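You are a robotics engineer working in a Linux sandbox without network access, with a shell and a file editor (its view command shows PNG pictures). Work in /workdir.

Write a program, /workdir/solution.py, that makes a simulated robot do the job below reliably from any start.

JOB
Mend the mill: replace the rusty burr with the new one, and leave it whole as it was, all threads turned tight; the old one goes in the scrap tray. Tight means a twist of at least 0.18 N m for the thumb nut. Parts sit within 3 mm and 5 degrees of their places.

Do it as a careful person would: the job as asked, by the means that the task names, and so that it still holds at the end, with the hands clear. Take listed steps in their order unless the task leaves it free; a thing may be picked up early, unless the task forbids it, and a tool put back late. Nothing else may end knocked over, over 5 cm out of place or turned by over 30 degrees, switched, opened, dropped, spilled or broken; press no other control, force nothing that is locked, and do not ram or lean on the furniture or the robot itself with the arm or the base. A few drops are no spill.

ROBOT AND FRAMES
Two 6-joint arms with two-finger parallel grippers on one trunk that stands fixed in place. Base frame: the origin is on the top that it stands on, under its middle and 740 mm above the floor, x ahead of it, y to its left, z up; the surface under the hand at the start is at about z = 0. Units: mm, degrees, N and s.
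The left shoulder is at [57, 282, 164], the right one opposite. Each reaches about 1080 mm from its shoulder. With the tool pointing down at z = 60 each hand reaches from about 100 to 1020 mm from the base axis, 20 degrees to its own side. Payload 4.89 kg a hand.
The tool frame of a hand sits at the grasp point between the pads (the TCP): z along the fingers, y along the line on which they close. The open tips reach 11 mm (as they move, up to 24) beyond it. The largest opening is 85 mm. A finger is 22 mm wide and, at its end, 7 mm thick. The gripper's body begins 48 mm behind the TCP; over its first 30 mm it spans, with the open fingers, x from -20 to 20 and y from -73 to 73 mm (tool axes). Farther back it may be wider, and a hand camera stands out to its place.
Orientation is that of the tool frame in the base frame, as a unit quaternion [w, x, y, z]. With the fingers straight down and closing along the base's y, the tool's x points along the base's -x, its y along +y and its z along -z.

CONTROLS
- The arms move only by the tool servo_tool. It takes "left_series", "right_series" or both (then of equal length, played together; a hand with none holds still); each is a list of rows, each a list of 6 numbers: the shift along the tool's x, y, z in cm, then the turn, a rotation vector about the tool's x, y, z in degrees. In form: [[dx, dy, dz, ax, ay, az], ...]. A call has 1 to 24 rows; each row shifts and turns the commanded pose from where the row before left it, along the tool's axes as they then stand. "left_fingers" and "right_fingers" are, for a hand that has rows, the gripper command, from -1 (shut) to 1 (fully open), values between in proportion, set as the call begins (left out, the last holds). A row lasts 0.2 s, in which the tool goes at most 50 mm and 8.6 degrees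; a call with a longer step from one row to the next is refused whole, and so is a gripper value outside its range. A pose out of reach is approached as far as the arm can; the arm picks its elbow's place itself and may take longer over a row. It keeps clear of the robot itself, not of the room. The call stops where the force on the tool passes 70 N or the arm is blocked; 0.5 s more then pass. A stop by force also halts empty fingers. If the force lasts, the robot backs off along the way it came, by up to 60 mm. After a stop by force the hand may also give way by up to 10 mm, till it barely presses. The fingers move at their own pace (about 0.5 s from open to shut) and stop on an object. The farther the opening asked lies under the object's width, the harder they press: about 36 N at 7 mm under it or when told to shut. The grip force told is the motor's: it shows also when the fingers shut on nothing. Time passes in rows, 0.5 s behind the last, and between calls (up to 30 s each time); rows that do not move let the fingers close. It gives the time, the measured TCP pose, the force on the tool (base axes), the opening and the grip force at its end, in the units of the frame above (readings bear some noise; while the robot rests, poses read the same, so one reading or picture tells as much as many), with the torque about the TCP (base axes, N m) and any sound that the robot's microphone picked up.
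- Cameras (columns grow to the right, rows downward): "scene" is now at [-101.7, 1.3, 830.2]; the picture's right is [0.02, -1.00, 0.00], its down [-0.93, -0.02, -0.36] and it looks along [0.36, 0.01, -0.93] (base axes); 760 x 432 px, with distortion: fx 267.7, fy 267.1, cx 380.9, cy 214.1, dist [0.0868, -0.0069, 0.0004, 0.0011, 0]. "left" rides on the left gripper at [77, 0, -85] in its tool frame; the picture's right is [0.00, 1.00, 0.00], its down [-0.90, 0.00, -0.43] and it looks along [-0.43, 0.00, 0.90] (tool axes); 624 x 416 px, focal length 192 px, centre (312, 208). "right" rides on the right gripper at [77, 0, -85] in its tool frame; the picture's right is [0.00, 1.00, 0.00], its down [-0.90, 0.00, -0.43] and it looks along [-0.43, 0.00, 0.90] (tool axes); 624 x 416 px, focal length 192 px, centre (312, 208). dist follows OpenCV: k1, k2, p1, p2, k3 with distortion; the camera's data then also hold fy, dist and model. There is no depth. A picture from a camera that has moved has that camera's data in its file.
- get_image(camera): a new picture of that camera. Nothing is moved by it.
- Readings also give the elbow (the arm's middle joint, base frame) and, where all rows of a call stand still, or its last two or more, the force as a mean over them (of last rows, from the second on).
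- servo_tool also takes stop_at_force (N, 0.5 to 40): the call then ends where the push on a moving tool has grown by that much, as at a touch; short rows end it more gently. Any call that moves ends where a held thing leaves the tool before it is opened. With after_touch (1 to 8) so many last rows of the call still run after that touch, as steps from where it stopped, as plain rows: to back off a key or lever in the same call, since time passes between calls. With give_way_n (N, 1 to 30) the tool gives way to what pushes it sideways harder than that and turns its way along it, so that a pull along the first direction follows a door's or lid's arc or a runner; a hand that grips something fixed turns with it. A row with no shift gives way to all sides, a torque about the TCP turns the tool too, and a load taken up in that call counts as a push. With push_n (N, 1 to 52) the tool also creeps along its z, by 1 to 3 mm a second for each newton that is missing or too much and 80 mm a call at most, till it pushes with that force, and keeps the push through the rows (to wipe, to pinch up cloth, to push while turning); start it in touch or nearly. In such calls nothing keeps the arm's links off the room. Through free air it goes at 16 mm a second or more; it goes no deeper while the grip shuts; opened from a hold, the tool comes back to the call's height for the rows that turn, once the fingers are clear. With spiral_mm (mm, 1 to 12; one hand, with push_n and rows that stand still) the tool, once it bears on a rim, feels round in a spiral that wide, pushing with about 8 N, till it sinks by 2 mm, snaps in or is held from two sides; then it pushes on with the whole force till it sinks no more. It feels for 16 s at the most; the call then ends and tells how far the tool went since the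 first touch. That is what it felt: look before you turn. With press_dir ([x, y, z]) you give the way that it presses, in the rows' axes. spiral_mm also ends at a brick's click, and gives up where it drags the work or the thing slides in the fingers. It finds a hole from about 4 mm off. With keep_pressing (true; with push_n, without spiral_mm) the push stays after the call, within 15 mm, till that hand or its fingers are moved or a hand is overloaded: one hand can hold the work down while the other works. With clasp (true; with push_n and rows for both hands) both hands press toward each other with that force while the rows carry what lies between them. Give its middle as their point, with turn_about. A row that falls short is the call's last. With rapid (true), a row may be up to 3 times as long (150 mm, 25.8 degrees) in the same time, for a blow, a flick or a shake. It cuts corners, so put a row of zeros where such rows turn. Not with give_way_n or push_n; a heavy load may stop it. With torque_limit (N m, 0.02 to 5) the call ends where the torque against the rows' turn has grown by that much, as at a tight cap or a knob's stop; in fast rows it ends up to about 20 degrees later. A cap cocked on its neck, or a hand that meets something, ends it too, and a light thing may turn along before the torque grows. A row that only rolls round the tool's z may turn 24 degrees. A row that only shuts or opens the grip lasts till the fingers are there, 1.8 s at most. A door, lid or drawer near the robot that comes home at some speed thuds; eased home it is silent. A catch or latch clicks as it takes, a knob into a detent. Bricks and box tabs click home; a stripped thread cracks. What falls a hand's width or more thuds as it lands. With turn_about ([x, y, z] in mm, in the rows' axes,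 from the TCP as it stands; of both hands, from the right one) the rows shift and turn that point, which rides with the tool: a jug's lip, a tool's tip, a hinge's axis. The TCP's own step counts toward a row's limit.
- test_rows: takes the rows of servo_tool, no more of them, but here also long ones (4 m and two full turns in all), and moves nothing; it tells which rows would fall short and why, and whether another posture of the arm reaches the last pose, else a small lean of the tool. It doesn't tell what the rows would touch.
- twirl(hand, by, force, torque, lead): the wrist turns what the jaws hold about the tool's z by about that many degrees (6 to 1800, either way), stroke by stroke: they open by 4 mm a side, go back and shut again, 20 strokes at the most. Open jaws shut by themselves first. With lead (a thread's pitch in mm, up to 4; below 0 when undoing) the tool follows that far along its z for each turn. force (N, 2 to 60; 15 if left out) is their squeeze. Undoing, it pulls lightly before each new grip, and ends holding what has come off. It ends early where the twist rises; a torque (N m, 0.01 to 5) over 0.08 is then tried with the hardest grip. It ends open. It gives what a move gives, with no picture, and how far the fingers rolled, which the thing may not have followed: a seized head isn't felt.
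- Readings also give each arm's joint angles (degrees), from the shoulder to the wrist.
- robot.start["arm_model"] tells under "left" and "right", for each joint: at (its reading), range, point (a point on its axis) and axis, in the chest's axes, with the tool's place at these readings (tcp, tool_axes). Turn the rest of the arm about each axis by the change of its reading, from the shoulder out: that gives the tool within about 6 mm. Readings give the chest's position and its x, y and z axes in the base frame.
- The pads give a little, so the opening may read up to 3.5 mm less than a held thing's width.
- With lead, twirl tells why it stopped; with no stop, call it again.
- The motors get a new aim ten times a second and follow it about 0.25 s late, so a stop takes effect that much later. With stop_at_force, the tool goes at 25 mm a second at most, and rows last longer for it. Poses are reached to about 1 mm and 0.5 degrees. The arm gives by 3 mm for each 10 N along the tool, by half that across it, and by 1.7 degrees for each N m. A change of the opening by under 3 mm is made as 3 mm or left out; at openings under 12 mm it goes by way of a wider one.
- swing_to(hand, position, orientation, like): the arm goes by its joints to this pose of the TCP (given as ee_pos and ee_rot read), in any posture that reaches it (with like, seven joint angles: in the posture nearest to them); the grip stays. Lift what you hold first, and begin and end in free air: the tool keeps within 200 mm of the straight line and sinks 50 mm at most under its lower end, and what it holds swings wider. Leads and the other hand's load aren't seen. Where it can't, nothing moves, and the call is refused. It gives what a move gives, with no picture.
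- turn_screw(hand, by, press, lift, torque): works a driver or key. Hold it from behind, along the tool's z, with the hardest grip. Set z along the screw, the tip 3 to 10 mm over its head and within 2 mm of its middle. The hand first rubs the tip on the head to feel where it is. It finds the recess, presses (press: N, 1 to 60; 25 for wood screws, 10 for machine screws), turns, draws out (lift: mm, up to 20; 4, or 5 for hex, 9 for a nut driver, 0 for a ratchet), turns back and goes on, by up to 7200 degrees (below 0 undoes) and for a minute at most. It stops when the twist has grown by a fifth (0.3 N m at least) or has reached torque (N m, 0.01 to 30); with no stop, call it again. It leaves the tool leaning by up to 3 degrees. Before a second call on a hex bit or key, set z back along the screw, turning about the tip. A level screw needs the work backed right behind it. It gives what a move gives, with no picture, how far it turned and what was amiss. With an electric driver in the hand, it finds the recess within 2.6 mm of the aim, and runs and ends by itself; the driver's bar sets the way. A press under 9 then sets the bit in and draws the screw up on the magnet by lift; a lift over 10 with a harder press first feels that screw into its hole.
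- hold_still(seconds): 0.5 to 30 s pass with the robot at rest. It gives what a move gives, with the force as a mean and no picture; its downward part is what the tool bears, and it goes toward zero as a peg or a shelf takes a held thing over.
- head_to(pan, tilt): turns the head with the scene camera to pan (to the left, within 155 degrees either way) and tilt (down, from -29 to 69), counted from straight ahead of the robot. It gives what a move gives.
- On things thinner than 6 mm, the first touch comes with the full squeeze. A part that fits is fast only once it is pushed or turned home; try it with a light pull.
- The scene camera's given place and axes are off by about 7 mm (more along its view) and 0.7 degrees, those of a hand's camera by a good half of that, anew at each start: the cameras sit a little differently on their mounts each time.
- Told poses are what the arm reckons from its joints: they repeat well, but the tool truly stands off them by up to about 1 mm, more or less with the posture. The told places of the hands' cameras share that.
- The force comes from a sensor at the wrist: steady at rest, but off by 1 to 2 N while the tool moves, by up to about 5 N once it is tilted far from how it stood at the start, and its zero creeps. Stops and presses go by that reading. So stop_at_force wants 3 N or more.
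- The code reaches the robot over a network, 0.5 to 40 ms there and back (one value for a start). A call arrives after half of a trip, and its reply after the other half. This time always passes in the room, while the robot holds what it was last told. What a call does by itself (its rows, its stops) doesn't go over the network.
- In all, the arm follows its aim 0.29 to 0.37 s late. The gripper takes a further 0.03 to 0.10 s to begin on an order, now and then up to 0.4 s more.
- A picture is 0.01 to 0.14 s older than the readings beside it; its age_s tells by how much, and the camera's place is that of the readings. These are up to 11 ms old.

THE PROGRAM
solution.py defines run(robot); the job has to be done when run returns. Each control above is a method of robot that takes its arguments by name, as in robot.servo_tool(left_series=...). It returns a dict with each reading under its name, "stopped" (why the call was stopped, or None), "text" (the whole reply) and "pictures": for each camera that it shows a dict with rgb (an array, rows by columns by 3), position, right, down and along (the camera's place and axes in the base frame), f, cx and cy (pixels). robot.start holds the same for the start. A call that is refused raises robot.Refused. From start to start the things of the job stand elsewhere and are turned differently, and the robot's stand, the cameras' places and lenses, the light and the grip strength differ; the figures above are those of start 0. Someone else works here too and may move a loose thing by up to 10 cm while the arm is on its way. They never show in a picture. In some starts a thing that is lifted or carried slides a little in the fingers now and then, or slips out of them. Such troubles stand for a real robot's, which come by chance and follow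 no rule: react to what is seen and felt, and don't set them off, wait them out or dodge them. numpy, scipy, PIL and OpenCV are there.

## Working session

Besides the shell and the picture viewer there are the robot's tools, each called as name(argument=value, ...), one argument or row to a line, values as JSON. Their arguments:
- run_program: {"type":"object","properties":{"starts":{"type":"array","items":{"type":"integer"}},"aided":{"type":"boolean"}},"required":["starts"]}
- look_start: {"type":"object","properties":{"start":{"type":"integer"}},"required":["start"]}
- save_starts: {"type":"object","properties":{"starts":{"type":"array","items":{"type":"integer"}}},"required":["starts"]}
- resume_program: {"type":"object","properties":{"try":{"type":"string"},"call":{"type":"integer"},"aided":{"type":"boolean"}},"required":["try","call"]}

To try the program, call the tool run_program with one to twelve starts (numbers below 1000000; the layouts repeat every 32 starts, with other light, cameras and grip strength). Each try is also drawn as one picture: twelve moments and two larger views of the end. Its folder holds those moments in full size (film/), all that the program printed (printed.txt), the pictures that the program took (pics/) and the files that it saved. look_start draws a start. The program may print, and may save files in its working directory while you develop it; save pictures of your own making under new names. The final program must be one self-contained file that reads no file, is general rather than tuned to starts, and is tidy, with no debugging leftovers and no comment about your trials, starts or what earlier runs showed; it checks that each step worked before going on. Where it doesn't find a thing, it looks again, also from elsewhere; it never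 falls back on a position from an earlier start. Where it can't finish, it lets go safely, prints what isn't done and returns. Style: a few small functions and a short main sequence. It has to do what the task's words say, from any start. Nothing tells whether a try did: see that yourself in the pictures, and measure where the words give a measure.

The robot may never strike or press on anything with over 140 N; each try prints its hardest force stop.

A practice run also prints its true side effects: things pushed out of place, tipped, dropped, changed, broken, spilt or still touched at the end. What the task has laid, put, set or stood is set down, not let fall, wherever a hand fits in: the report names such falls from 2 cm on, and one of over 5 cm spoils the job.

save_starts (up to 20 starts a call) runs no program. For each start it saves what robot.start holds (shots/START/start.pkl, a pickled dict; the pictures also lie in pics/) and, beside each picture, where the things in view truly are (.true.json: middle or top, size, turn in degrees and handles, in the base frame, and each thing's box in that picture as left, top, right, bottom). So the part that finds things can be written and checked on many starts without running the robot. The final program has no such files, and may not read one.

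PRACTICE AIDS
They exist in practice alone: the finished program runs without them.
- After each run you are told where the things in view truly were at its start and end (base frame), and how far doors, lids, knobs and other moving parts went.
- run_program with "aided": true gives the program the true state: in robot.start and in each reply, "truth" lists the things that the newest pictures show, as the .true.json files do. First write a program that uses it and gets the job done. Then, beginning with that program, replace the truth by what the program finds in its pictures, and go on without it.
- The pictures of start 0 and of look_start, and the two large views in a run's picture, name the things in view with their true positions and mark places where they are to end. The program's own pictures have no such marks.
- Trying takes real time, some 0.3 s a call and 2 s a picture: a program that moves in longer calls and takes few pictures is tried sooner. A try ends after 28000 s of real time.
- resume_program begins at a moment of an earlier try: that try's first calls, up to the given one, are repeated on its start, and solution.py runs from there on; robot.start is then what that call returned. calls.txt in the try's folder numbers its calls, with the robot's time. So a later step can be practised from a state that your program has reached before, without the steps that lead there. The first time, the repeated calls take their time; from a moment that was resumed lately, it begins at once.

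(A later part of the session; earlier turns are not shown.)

View /workdir/pics/m0.png

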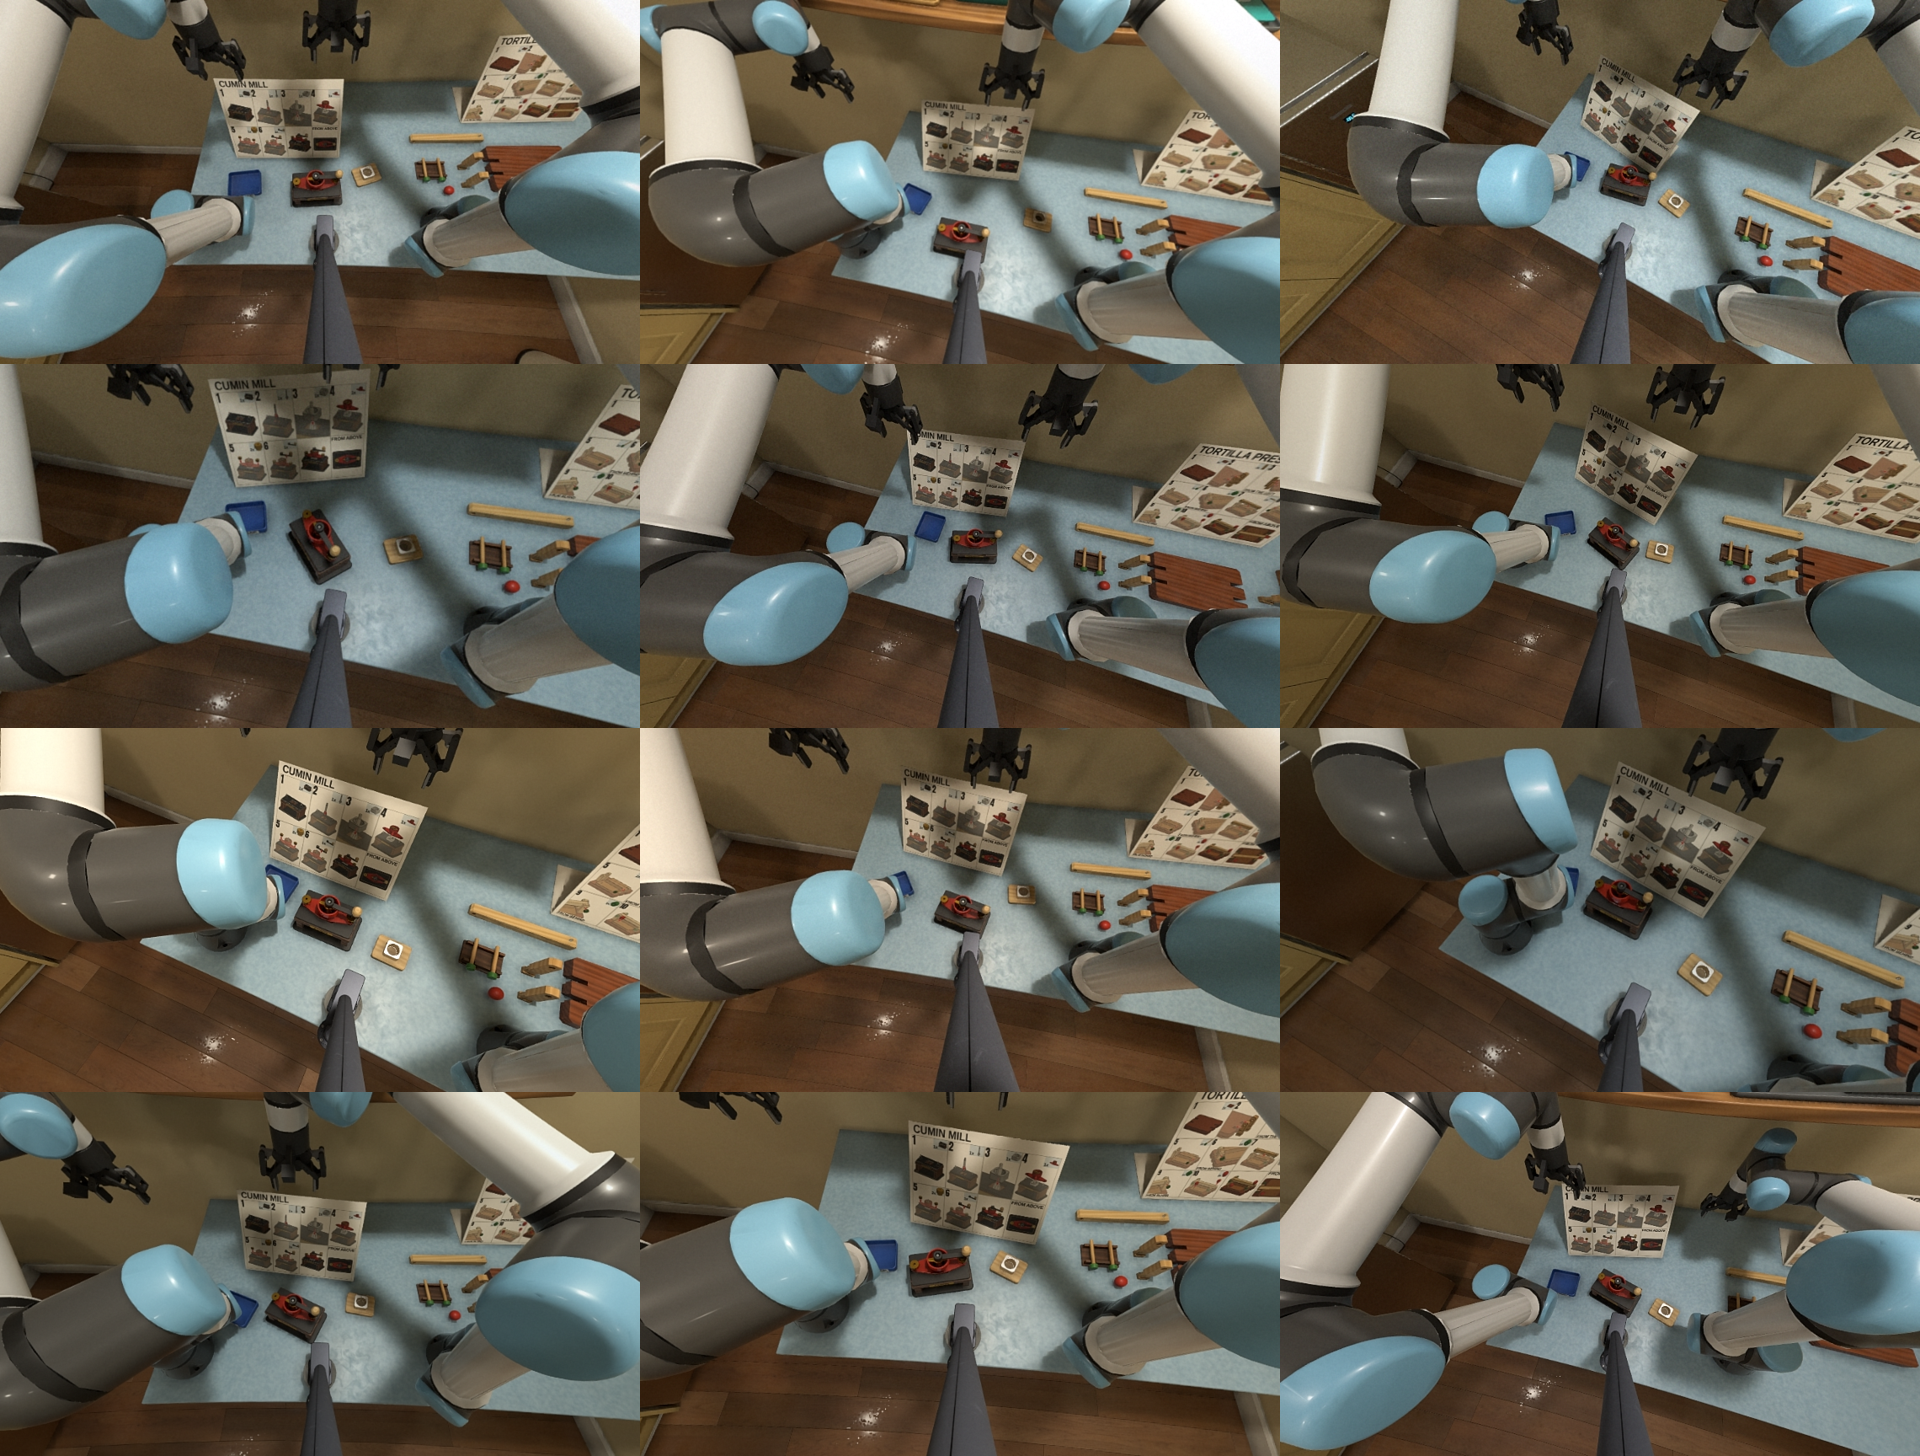

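```bash
cd /workdir; cat > lib0.py <<'E'
import numpy as np, cv2, pickle
from scipy.spatial.transform import Rotation as Rot
def down(yaw):
    return Rot.from_euler('z',yaw,degrees=True).as_matrix()@np.diag([-1.,1,-1])
def tool(yaw,pitch=0,roll=0):
    return down(yaw)@Rot.from_euler('y',pitch,degrees=True).as_matrix()@Rot.from_euler('x',roll,degrees=True).as_matrix()
class A:
    def __init__(s,robot,h):
        s.r=robot;s.h=h;s.last=robot.start
    def pose(s):
        q=s.last[s.h+'_ee_rot']
        return np.array(s.last[s.h+'_ee_pos'],float),Rot.from_quat([q[1],q[2],q[3],q[0]]).as_matrix()
    def rows(s,p,R,step=40,ang=8):
        p0,R0=s.pose()
        p=np.array(p,float)
        rv=Rot.from_matrix(R0.T@R).as_rotvec()
        n=max(1,int(np.ceil(max(np.linalg.norm(p-p0)/step,np.degrees(np.linalg.norm(rv))/ang))))
        out=[]
        for i in range(n):
            Ri=R0@Rot.from_rotvec(rv*i/n).as_matrix()
            out.append([float(x) for x in list(Ri.T@(p-p0)/n/10)+list(np.degrees(rv)/n)])
        return out
    def servo(s,rows,fingers=None,**k):
        k[s.h+'_series']=rows
        if fingers is not None:k[s.h+'_fingers']=fingers
        s.last=s.r.servo_tool(**k)
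        return s.last
    def go(s,p,R=None,step=40,fingers=None,**k):
        if R is None:R=s.pose()[1]
        rows=s.rows(p,R,step)
        for i in range(0,len(rows),24):
            r=s.servo(rows[i:i+24],fingers,**k)
            if r['stopped']:break
        s.say('go',np.round(p,1))
        return r
    def say(s,*a):
        r=s.last;h=s.h
        print(*a,'->',r[h+'_ee_pos'],r[h+'_ee_rot'],'F',r[h+'_force'],'M',r[h+'_moment'],'w',r[h+'_width'],r[h+'_grip_force'],'J',r[h+'_joint angles'],r['stopped'])
        ex=[l for l in r['text'].split('\n') if not l.startswith(('t:','left_','right_','chest','head pan'))]
        if ex:print('     ',ex)
    def grip(s,w):
        s.servo([[0]*6]*2,fingers=float(np.clip(w/42.5-1,-1,1)));s.say('grip',w)
        return s.last
    def pic(s,name=None):
        r=s.r.get_image(camera=s.h)
        return r
    def camat(s,c,R):
        return np.array(c,float)-R@np.array([77,0,-85.])
E
cat > e1.py <<'E'
def run(robot):
    a=A(robot,'right')
    a.go([230,-16,430],down(0))
    a.go([200,32,330],down(0)); r=a.pic(); print(r.keys()); print(r['text'])
    a.go([210,32,230],down(0)); a.pic()
    a.go([190,32,230],down(90)); a.pic()
    a.go([190,32,230],down(0)); 
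    for pitch,c in [(-30,[250,60,290]),(-30,[250,150,290]),(-30,[250,230,290])]:
        R=tool(0,pitch)
        print(R)
        a.go(a.camat(c,R)+[0,0,0],R); a.pic()
E
python3 - <<'E'
import sys; sys.path.insert(0,'/workdir')
from lib0 import *
for p in (-30,30):
    R=tool(0,p);print(p,R[:,2],R@np.array([-.43,0,.9]),R@np.array([77,0,-85.]))
E
```

```text
-30 [ 0.5        0.        -0.8660254] [ 0.82239092  0.         -0.56442286] [-109.18395609    0.           35.11215932]
30 [-0.5        0.        -0.8660254] [-0.07760908  0.         -0.99442286] [-24.18395609   0.         112.11215932]
```

```bash
cd /workdir; cat > e1.py <<'E'
def run(robot):
    a=A(robot,'right')
    a.go([230,-16,430],down(0))
    a.go([220,32,330],down(0)); r=a.pic(); print(r.keys()); print(r['text'])
    a.go([230,32,215],down(0)); a.pic()
    a.go([190,62,215],down(90)); a.pic()
    a.go([190,32,260],down(0)); 
    for pitch,c in [(-35,[240,60,270]),(-35,[240,150,270]),(-35,[240,240,270]),(-20,[250,240,200]),(-20,[250,140,240]),(-20,[250,40,240])]:
        R=tool(0,pitch)
        a.go(a.camat(c,R)+[0,0,0],R); a.pic()
E
cat lib0.py e1.py > solution.py
```

```text
(no output)
```

run_program(
  starts=[0],
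  aided=true,
)

```text
start 0: the program ran to its end; ended at 19 s after 20 calls; force stops 0; side effects: none; picture: runs/004_start0/film.png
truly, at the start (base frame, mm): mill body middle [190.0, 32.0, 58.0], turned -86.0 degrees; new burr middle [260.0, -162.0, 31.0], turned -71.0 degrees; cone shaft middle [190.0, 31.0, 113.0], turned -86.0 degrees; red hopper middle [190.0, 32.0, 121.0], turned -86.0 degrees; mill crank middle [192.0, -7.0, 164.0], turned -86.0 degrees; thumb nut middle [185.0, 97.0, 114.0], turned -86.0 degrees; thumb nut middle [194.0, -34.0, 114.0], turned -86.0 degrees; rusty burr middle [190.0, 32.0, 89.0], turned -86.0 degrees; scrap tray top [214.0, 309.0, 4.0], turned -82.0 degrees; leaflet middle [431.0, 154.0, 133.0], turned -89.0 degrees; scrap tray middle [214.0, 309.0, 14.0], turned -82.0 degrees
truly, at the end (base frame, mm): mill body middle [190.0, 32.0, 58.0], turned -86.0 degrees; new burr middle [260.0, -162.0, 31.0], turned -71.0 degrees; cone shaft middle [190.0, 31.0, 113.0], turned -86.0 degrees; red hopper middle [190.0, 32.0, 121.0], turned -86.0 degrees; mill crank middle [192.0, -7.0, 164.0], turned -86.0 degrees; thumb nut middle [185.0, 97.0, 114.0], turned -86.0 degrees; thumb nut middle [194.0, -34.0, 114.0], turned -86.0 degrees; rusty burr middle [190.0, 32.0, 89.0], turned -86.0 degrees; scrap tray top [214.0, 309.0, 4.0], turned -82.0 degrees; leaflet middle [431.0, 154.0, 133.0], turned -89.0 degrees; maple block middle [260.0, -162.0, 10.0], turned -71.0 degrees; scrap tray middle [214.0, 309.0, 14.0], turned -82.0 degrees
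 0.4] M [0.03, 0.06, 0.01] w 85.3 0.1 J [54.2, -4.2, 0.0, 96.4, 92.1, 89.9, 54.2] None
      ["right joints allow a turn about the tool's z of: [120.0, -230.0]"]
dict_keys(['stopped', 'text', 'taken', 'truth', 'pictures'])
taken
go [230  32 215] -> [230.3, 32.2, 214.4] [0.0, 0.0, 1.0, 0.001] F [0.2, 0.0, 0.4] M [-0.01, 0.03, 0.02] w 85.3 0.1 J [53.2, -0.7, 0.0, 110.5, 109.9, 89.9, 53.2] None
      ["right joints allow a turn about the tool's z of: [120.0, -220.0]"]
go [190  62 215] -> [189.6, 61.9, 214.7] [-0.001, 0.709, -0.705, 0.002] F [0.6, -0.3, 0.3] M [0.04, 0.08, 0.0] w 85.3 0.0 J [59.5, 1.6, 0.0, 108.1, 109.7, 90.2, -30.8] None
      ["right joints allow a turn about the tool's z of: [200.0, -140.0]"]
go [190  32 260] -> [190.2, 32.3, 260.5] [0.0, 0.005, 1.0, 0.0] F [0.3, 0.0, -0.2] M [-0.02, 0.05, -0.02] w 85.3 0.0 J [57.4, -4.3, 0.0, 106.8, 102.6, 89.9, 58.0] None
      ["right joints allow a turn about the tool's z of: [110.0, -230.0]"]
go [351.8  60.  244.5] -> [351.9, 60.4, 244.2] [0.297, -0.001, 0.955, -0.001] F [-0.7, -0.5, -0.2] M [0.03, -0.12, 0.01] w 85.3 0.1 J [56.7, 5.9, 0.0, 111.1, 137.6, 118.3, 51.4] None
      ["right joints allow a turn about the tool's z of: [120.0, -220.0]"]
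go [351.8 150.  244.5] -> [351.7, 150.6, 244.1] [0.301, 0.0, 0.953, -0.002] F [-0.5, -0.9, 0.3] M [0.06, -0.04, 0.06] w 85.3 0.1 J [62.0, 16.9, 0.0, 97.1, 132.0, 120.7, 57.1] None
      ["right joints allow a turn about the tool's z of: [110.0, -230.0]"]
go [351.8 240.  244.5] -> [351.1, 240.1, 245.2] [0.302, 0.002, 0.953, 0.002] F [-0.3, -1.1, 0.1] M [0.1, -0.05, 0.07] w 85.3 0.1 J [65.6, 27.5, 0.0, 81.2, 125.0, 121.6, 61.2] None
      ["right joints allow a turn about the tool's z of: [110.0, -230.0]"]
go [351.4 240.  146.5] -> [351.8, 239.0, 145.9] [0.175, -0.001, 0.985, 0.002] F [-0.2, -0.5, 0.8] M [0.05, 0.0, 0.02] w 85.3 0.0 J [61.2, 32.0, 0.0, 83.5, 125.7, 107.4, 59.6] None
      ["right joints allow a turn about the tool's z of: [110.0, -230.0]"]
go [351.4 140.  186.5] -> [352.3, 140.3, 186.8] [0.171, -0.002, 0.985, 0.001] F [-0.1, 0.0, 0.3] M [-0.04, -0.03, -0.01] w 85.3 0.1 J [56.4, 18.2, 0.0, 98.0, 127.5, 106.2, 54.5] None
      ["right joints allow a turn about the tool's z of: [120.0, -230.0]"]
go [351.4  40.  186.5] -> [351.2, 40.2, 187.5] [0.175, 0.001, 0.985, -0.002] F [-0.3, 0.3, -0.4] M [-0.05, -0.06, -0.03] w 85.3 0.0 J [50.4, 6.7, 0.0, 113.0, 132.7, 105.6, 48.8] None
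      ["right joints allow a turn about the tool's z of: [120.0, -220.0]"]
```

```bash
cd /workdir; ls runs/004_start0 runs/004_start0/pics; cat runs/004_start0/calls.txt | cut -c1-150; cat > mont.py <<'E'
import sys
from PIL import Image
def mont(files,out,cols=2,scale=1.5,crop=None):
    ims=[Image.open(f).convert('RGB') for f in files]
    if crop: ims=[i.crop(crop) for i in ims]
    ims=[i.resize((int(i.width*scale),int(i.height*scale)),Image.LANCZOS) for i in ims]
    w=max(i.width for i in ims);h=max(i.height for i in ims)
    W=Image.new('RGB',(cols*w,((len(ims)+cols-1)//cols)*h))
    for k,im in enumerate(ims): W.paste(im,((k%cols)*w,(k//cols)*h))
    W.save(out)
if __name__=='__main__':
    out,cols,scale=sys.argv[1:4]
    crop=None;fs=sys.argv[4:]
    if ',' in fs[0]: crop=tuple(map(int,fs[0].split(',')));fs=fs[1:]
    mont(fs,out,int(cols),float(scale),crop)
E
```

```text
runs/004_start0:
calls.txt
film
film.png
pics
printed.txt
solution.py

runs/004_start0/pics:
000_left.json
000_left.png
000_right.json
000_right.png
000_scene.json
000_scene.png
003_right.json
003_right.png
005_right.json
005_right.png
008_right.json
008_right.png
011_right.json
011_right.png
014_right.json
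014_right.png
016_right.json
016_right.png
018_right.json
018_right.png
020_right.json
020_right.png
023_right.json
023_right.png
1 1.5 s servo_tool
2 2.9 s servo_tool
3 2.9 s get_image
4 4.3 s servo_tool
5 4.3 s get_image
6 7.4 s servo_tool
7 7.4 s get_image
8 10.4 s servo_tool
9 12.1 s servo_tool
10 12.1 s get_image
11 13.3 s servo_tool
12 13.4 s get_image
13 14.6 s servo_tool
14 14.7 s get_image
15 16.0 s servo_tool
16 16.1 s get_image
17 17.3 s servo_tool
18 17.3 s get_image
19 18.6 s servo_tool
20 18.6 s get_image
```

```bash
cd /workdir; P=runs/004_start0/pics; python3 mont.py pics/a.png 2 1.6 $P/003_right.png $P/005_right.png $P/008_right.png $P/011_right.png; python3 mont.py pics/b.png 2 1.6 $P/014_right.png $P/016_right.png $P/018_right.png $P/020_right.png
```

```text
(no output)
```

View /workdir/pics/a.png

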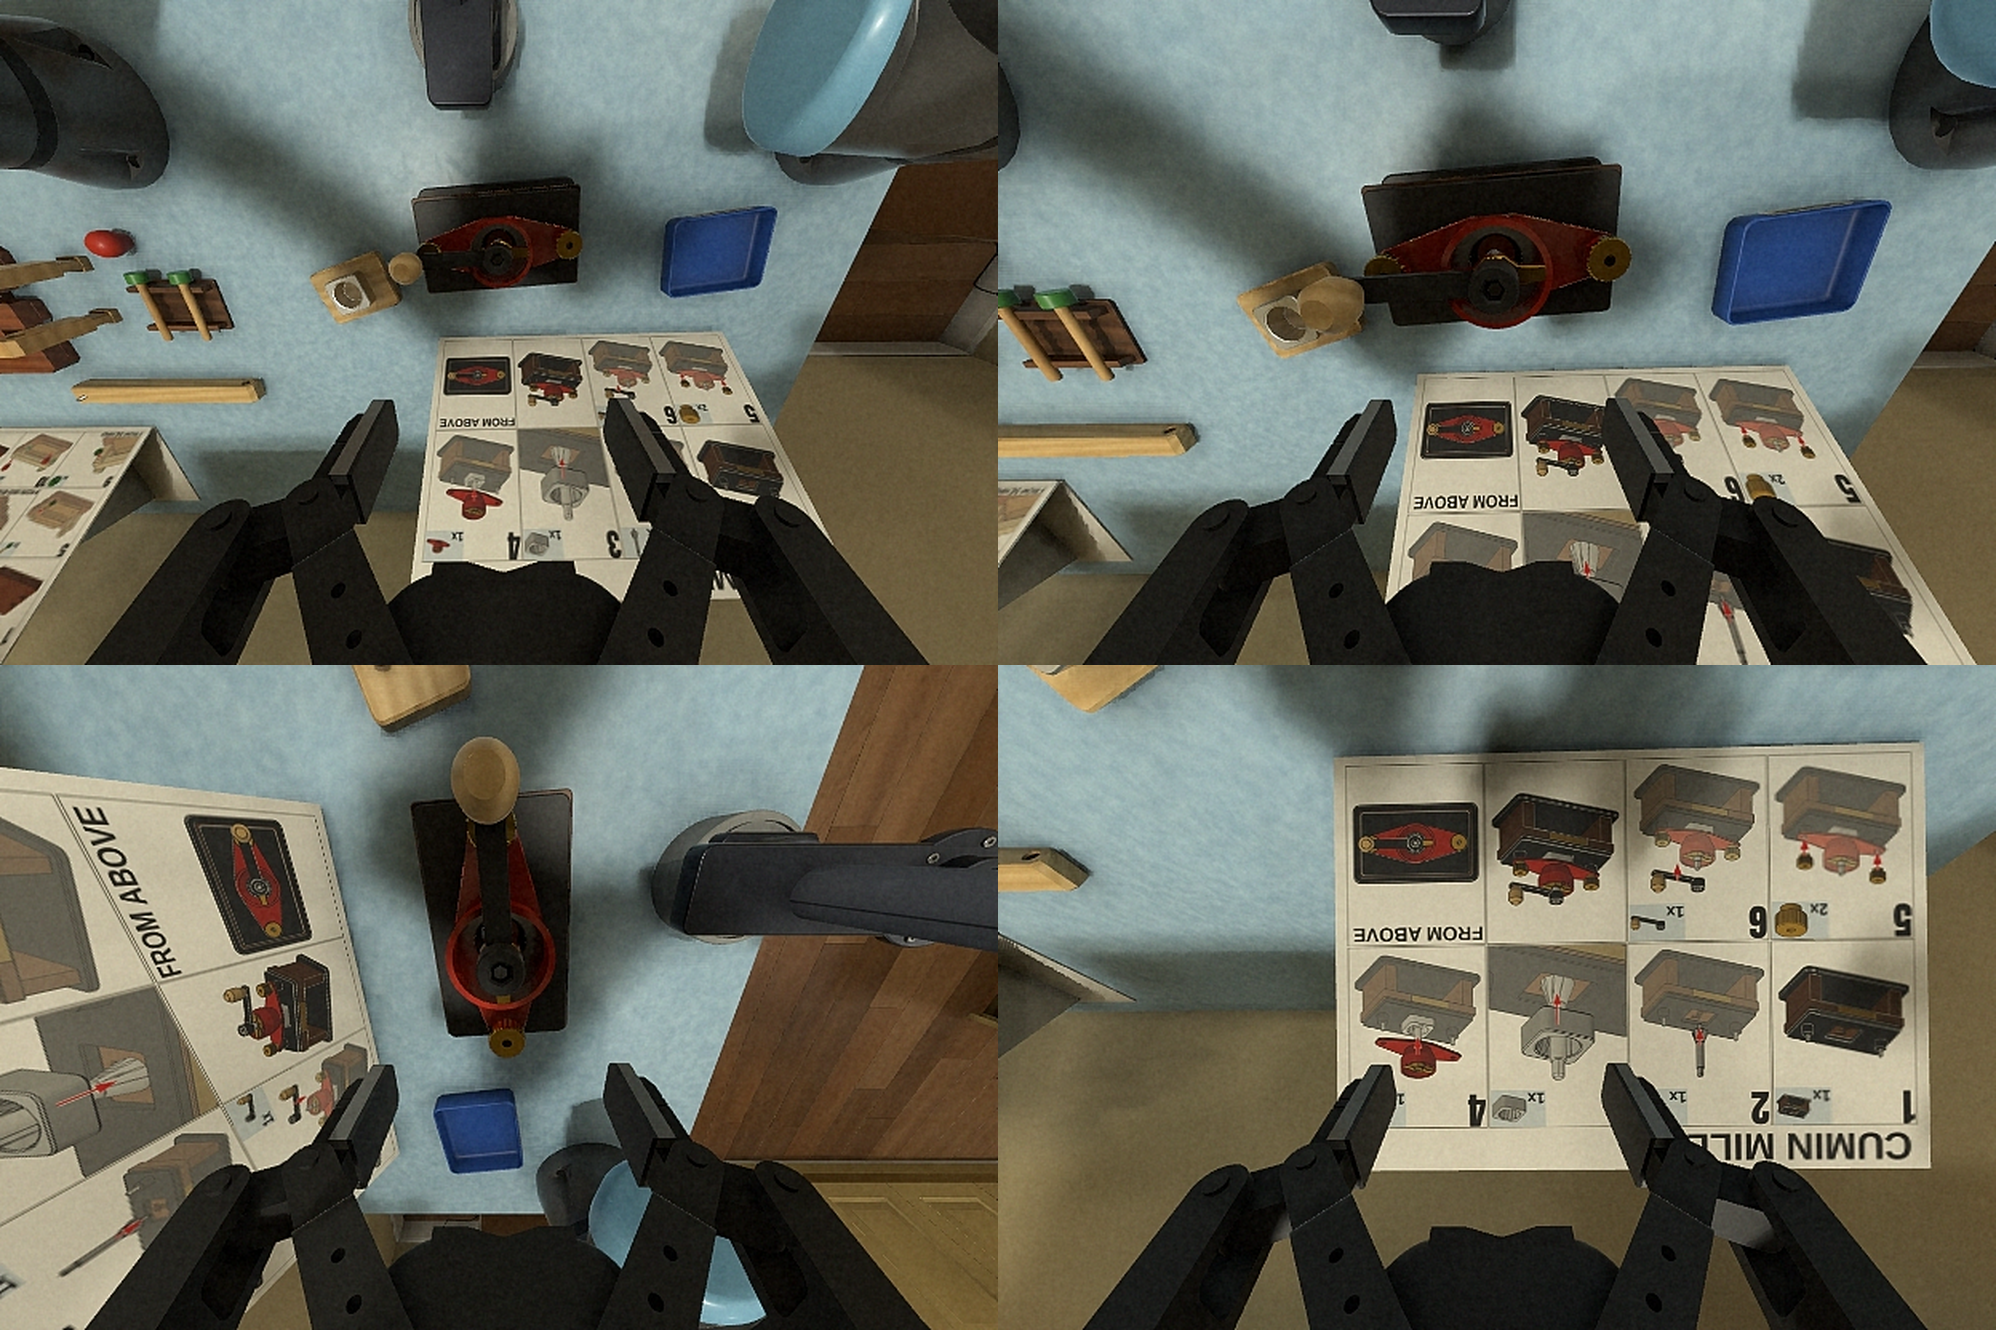

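View /workdir/pics/b.png

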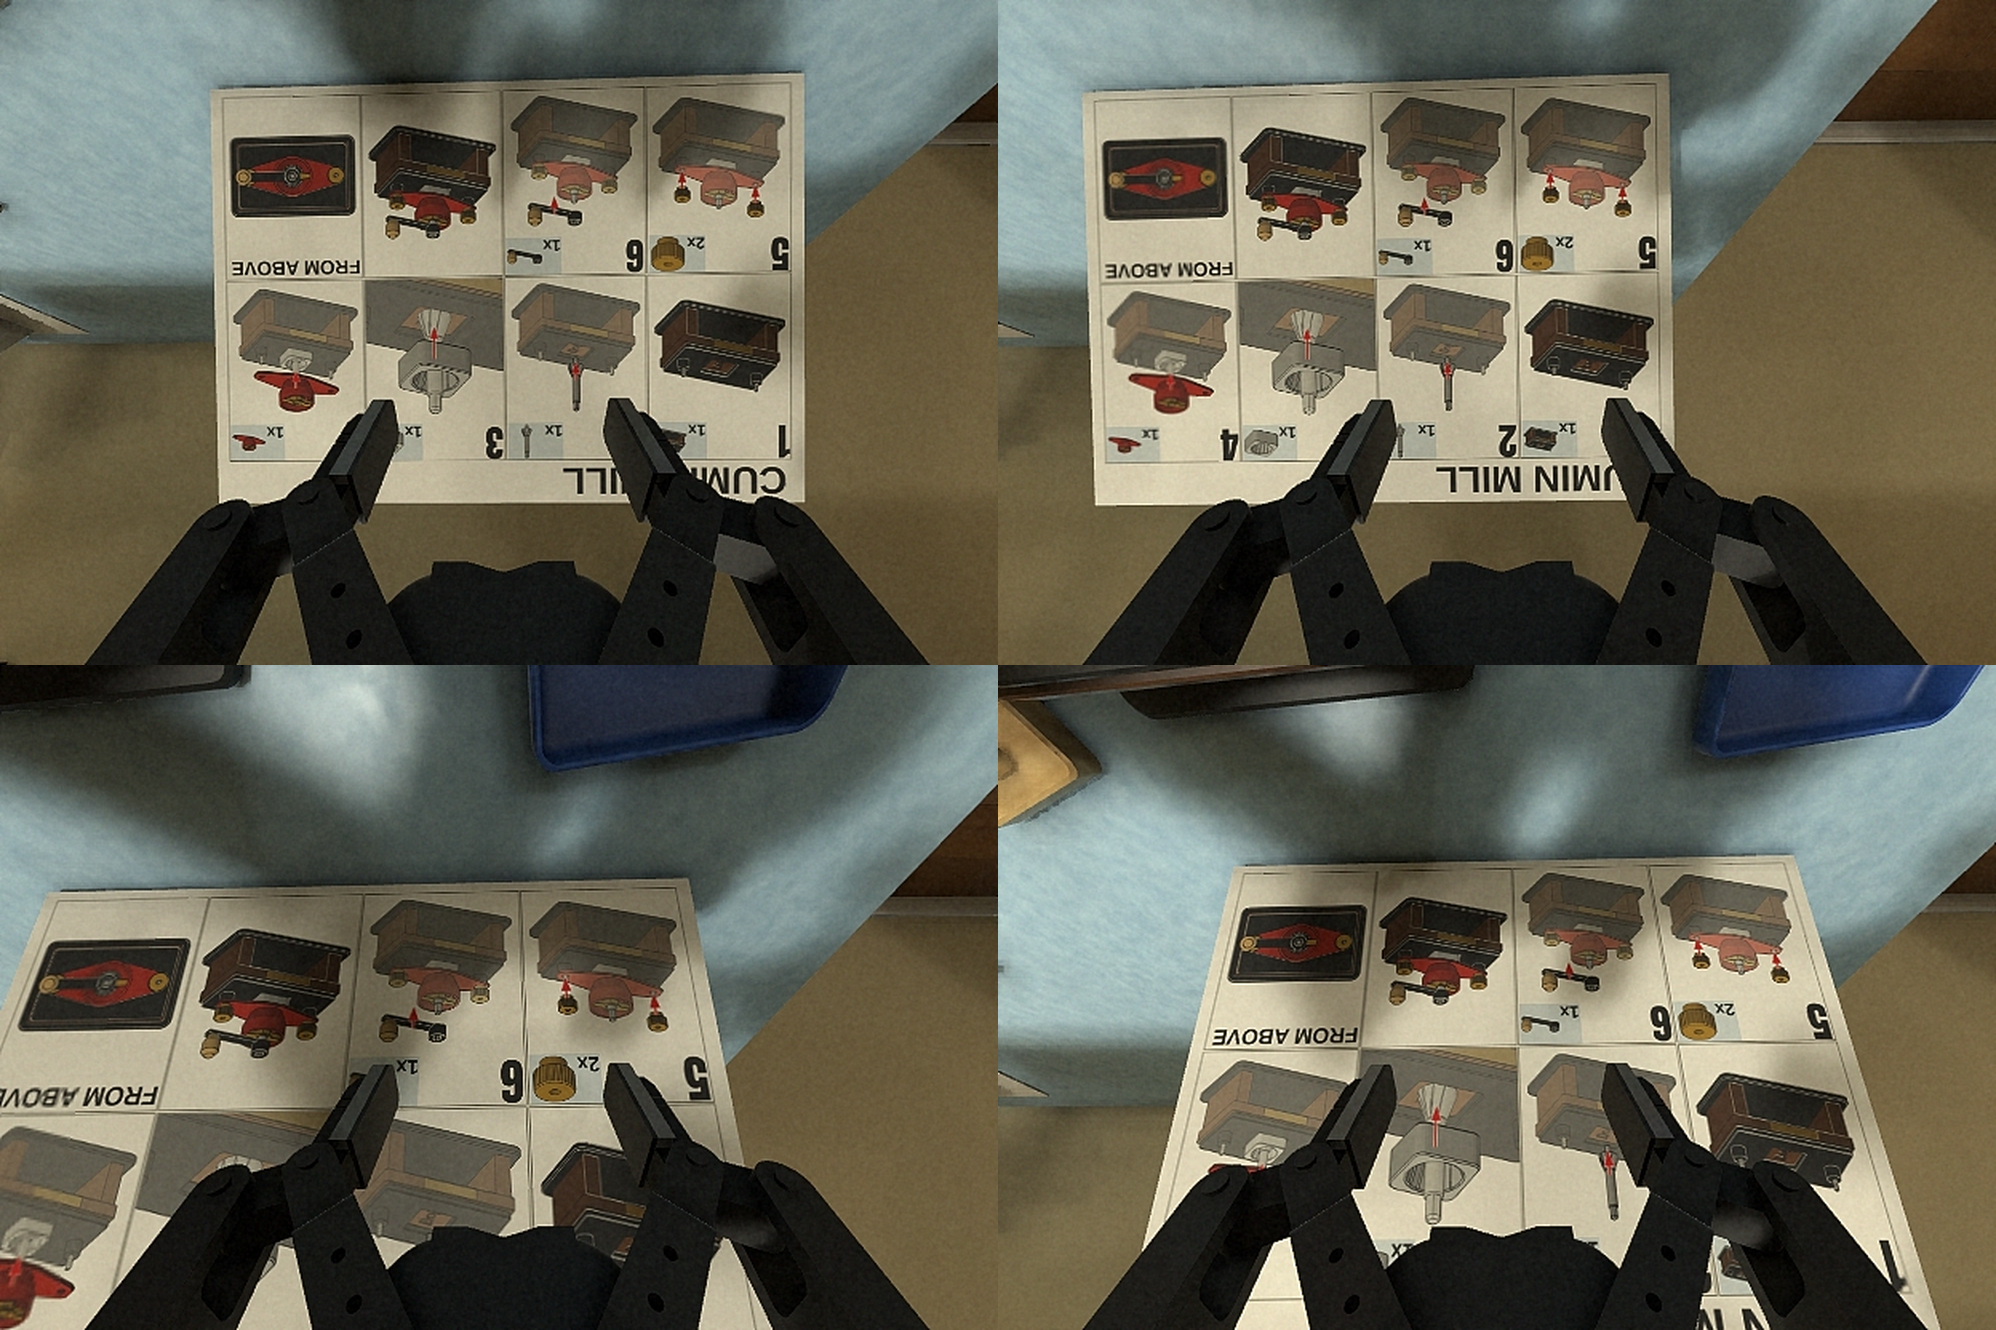

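```bash
cd /workdir; python3 - <<'E'
from PIL import Image
P='runs/004_start0/pics/'
a=Image.open(P+'020_right.png').crop((90,110,540,380)).rotate(180).resize((1800,1080),Image.LANCZOS)
a.save('pics/a.png')
E
cat > e1.py <<'E'
def run(robot):
    a=A(robot,'right')
    a.go([230,-16,430],down(0))
    a.go([230,-100,330],down(0))
    # look from the right side
    def view(c,yaw,pitch):
        R=tool(yaw,pitch)
        a.go(a.camat(c,R),R); a.pic()
    view([200,-170,290],90,-20)
    view([200,-230,200],90,-30)
    view([260,-190,170],110,-30)
    a.go([260,-100,300],down(90))
    a.go([260,-60,300],down(180))
    view([340,32,290],180,0)
    view([310,42,290],180,10)
    a.go([200,32,300],down(180))
    a.go([200,32,300],down(90))
    a.go([200,32,300],down(0))
    view([75,32,280],0,5)
    view([75,-70,260],40,0)
    view([160,32,270],0,20)
    view([185,97,250],0,25)
    a.go([260,-162,260],down(0))
    a.go([260,-162,80],down(19));a.pic()
    view([260,-162,140],19,25)
E
cat lib0.py e1.py > solution.py
```

```text
(no output)
```

View /workdir/pics/a.png

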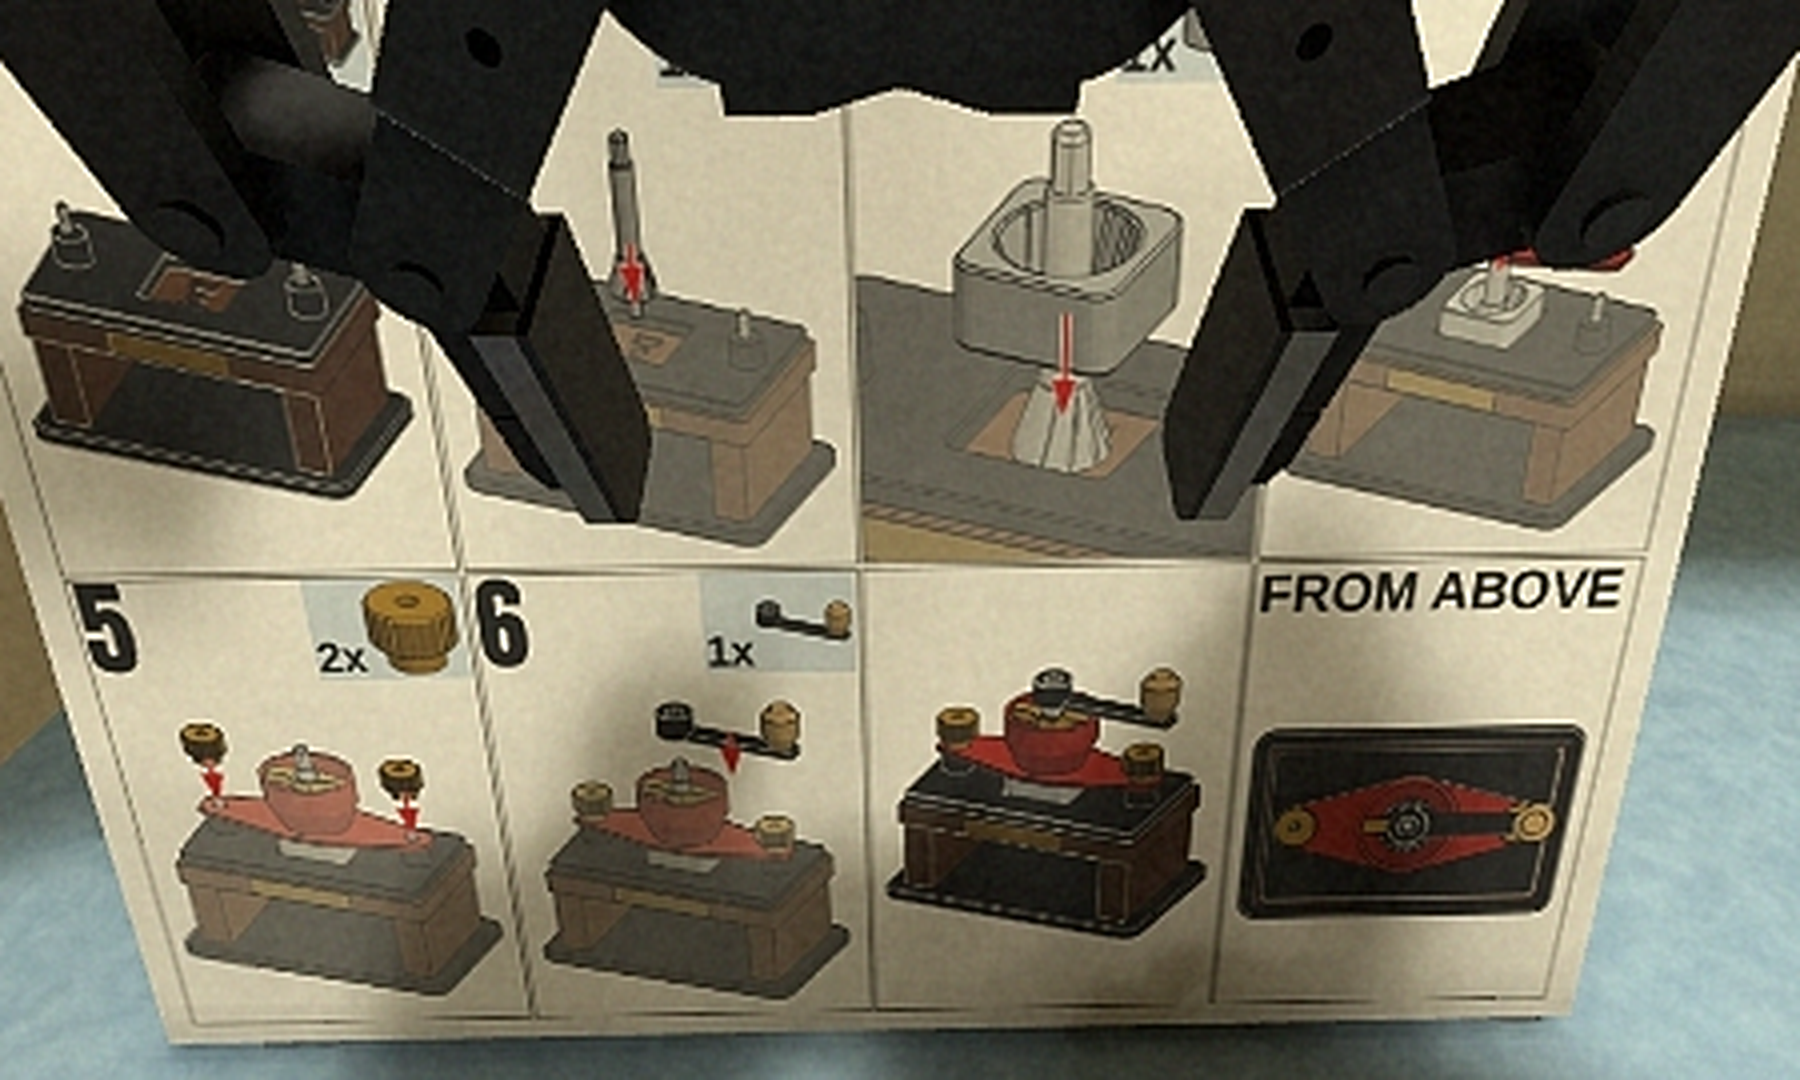

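run_program(
  starts=[0],
  aided=true,
)

```text
start 0: the program ran to its end; ended at 34 s after 30 calls; force stops 1, the hardest at 70 N; side effects: mill block is still touched; picture: runs/005_start0/film.png
truly, at the start (base frame, mm): mill body middle [190.0, 32.0, 58.0], turned -86.0 degrees; new burr middle [260.0, -162.0, 31.0], turned -71.0 degrees; cone shaft middle [190.0, 31.0, 113.0], turned -86.0 degrees; red hopper middle [190.0, 32.0, 121.0], turned -86.0 degrees; mill crank middle [192.0, -7.0, 164.0], turned -86.0 degrees; thumb nut middle [185.0, 97.0, 114.0], turned -86.0 degrees; thumb nut middle [194.0, -34.0, 114.0], turned -86.0 degrees; rusty burr middle [190.0, 32.0, 89.0], turned -86.0 degrees; scrap tray top [214.0, 309.0, 4.0], turned -82.0 degrees; leaflet middle [431.0, 154.0, 133.0], turned -89.0 degrees; scrap tray middle [214.0, 309.0, 14.0], turned -82.0 degrees
truly, at the end (base frame, mm): mill body middle [195.0, 31.0, 58.0], turned -89.0 degrees; new burr middle [260.0, -162.0, 31.0], turned -71.0 degrees; cone shaft middle [195.0, 32.0, 113.0], turned -52.0 degrees; red hopper middle [195.0, 31.0, 121.0], turned -89.0 degrees; mill crank middle [353.0, -76.0, 11.0], turned 137.0 degrees; thumb nut middle [194.0, 97.0, 114.0], turned -89.0 degrees; thumb nut middle [197.0, -35.0, 114.0], turned -89.0 degrees; rusty burr middle [195.0, 31.0, 89.0], turned -89.0 degrees; scrap tray top [214.0, 309.0, 4.0], turned -82.0 degrees; maple block middle [260.0, -162.0, 10.0], turned -71.0 degrees; hinge pin middle [282.0, -387.0, 21.0], turned -90.0 degrees; pin rest middle [285.0, -415.0, 11.0], turned -90.0 degrees; hinge pin middle [282.0, -443.0, 21.0], turned -90.0 degrees; leaflet middle [431.0, 154.0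, 133.0], turned -89.0 degrees; red knob middle [197.0, -460.0, 18.0], turned 90.0 degrees; press lever middle [425.0, -491.0, 19.0], turned -90.0 degrees
 -> [199.7, 32.2, 299.1] [-0.002, 0.003, 1.0, 0.0] F [0.6, 0.5, 0.3] M [-0.07, 0.09, 0.0] w 85.3 0.0 J [56.3, -4.8, 0.0, 101.5, 96.7, 89.8, 56.6] None
      ["right joints allow a turn about the tool's z of: [110.0, -230.0]"]
go [144.3  32.  188.6] -> [143.9, 31.6, 188.9] [-0.043, -0.003, 0.999, 0.0] F [0.4, -0.2, 0.2] M [-0.02, 0.07, -0.01] w 85.3 0.0 J [60.2, -2.3, 0.0, 115.4, 110.7, 85.8, 59.8] None
      ["right joints allow a turn about the tool's z of: [110.0, -230.0]"]
go [134.  -20.5 175. ] -> [134.4, -20.6, 174.7] [0.001, -0.343, 0.939, -0.001] F [-0.1, 0.6, 0.8] M [-0.08, 0.01, -0.01] w 85.3 0.1 J [60.3, -9.7, 0.0, 124.8, 115.1, 90.1, 20.2] None
      ["right joints allow a turn about the tool's z of: [150.0, -190.0]"]
go [203.3  32.  163.8] -> [203.4, 31.8, 163.0] [-0.175, 0.002, 0.985, 0.0] F [0.0, -0.3, -0.2] M [0.0, 0.0, -0.02] w 85.3 0.1 J [47.9, 5.2, 0.0, 111.1, 102.4, 75.1, 46.4] None
      ["right joints allow a turn about the tool's z of: [120.0, -220.0]"]
go [218.9  97.  140.4] -> [217.8, 84.0, 152.2] [-0.206, 0.0, 0.978, -0.019] F [1.4, -0.2, 1.0] M [0.0, 0.03, 0.04] w 85.3 0.8 J [50.0, 14.8, 0.0, 101.1, 98.5, 73.4, 47.5] stopped in row 2 (right hand): the force on the tool passed its limit at 70 N (the readings are from after the stop); the commanded pose is now the measured one
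      ["right joints allow a turn about the tool's z of: [120.0, -220.0]", 'stops so far: 1, the hardest at 70 N', 'stopped in row 2 (right hand): the force on the tool passed its limit at 70 N (the readings are from after the stop); the commanded pose is now the measured one']
go [ 260 -162  260] -> [259.0, -162.8, 257.7] [0.002, 0.001, 1.0, 0.006] F [0.2, 0.6, -0.2] M [-0.09, 0.05, 0.0] w 85.3 0.1 J [27.5, -27.6, 0.0, 123.8, 96.7, 89.5, 27.5] None
      ["right joints allow a turn about the tool's z of: [140.0, -200.0]", 'heard: thud', 'stops so far: 1, the hardest at 70 N']
go [ 260 -162   80] -> [259.3, -163.0, 81.2] [-0.003, -0.165, 0.986, -0.001] F [0.3, 0.1, 0.7] M [-0.01, 0.01, -0.02] w 85.3 0.0 J [28.0, -13.8, 0.0, 144.0, 129.9, 90.1, 9.0] None
      ["right joints allow a turn about the tool's z of: [160.0, -180.0]", 'stops so far: 1, the hardest at 70 N']
go [ 292.  -151.    30.4] -> [293.2, -150.3, 32.1] [-0.213, -0.158, 0.964, -0.038] F [0.2, 0.0, 6.9] M [0.06, -0.01, -0.01] w 85.5 0.2 J [25.2, 9.8, 0.0, 127.8, 112.7, 87.5, 6.1] None
      ["right joints allow a turn about the tool's z of: [170.0, -180.0]", 'stops so far: 1, the hardest at 70 N']
```

```bash
cd /workdir; P=runs/005_start0/pics; ls $P | grep right.png; F=($(ls $P/*right.png)); python3 mont.py pics/a.png 2 1.6 ${F[@]:1:4}; python3 mont.py pics/b.png 2 1.6 ${F[@]:5:4};  python3 mont.py pics/c.png 2 1.6 ${F[@]:9:4}
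```

```text
000_right.png
005_right.png
007_right.png
009_right.png
014_right.png
016_right.png
022_right.png
025_right.png
027_right.png
029_right.png
033_right.png
035_right.png
```

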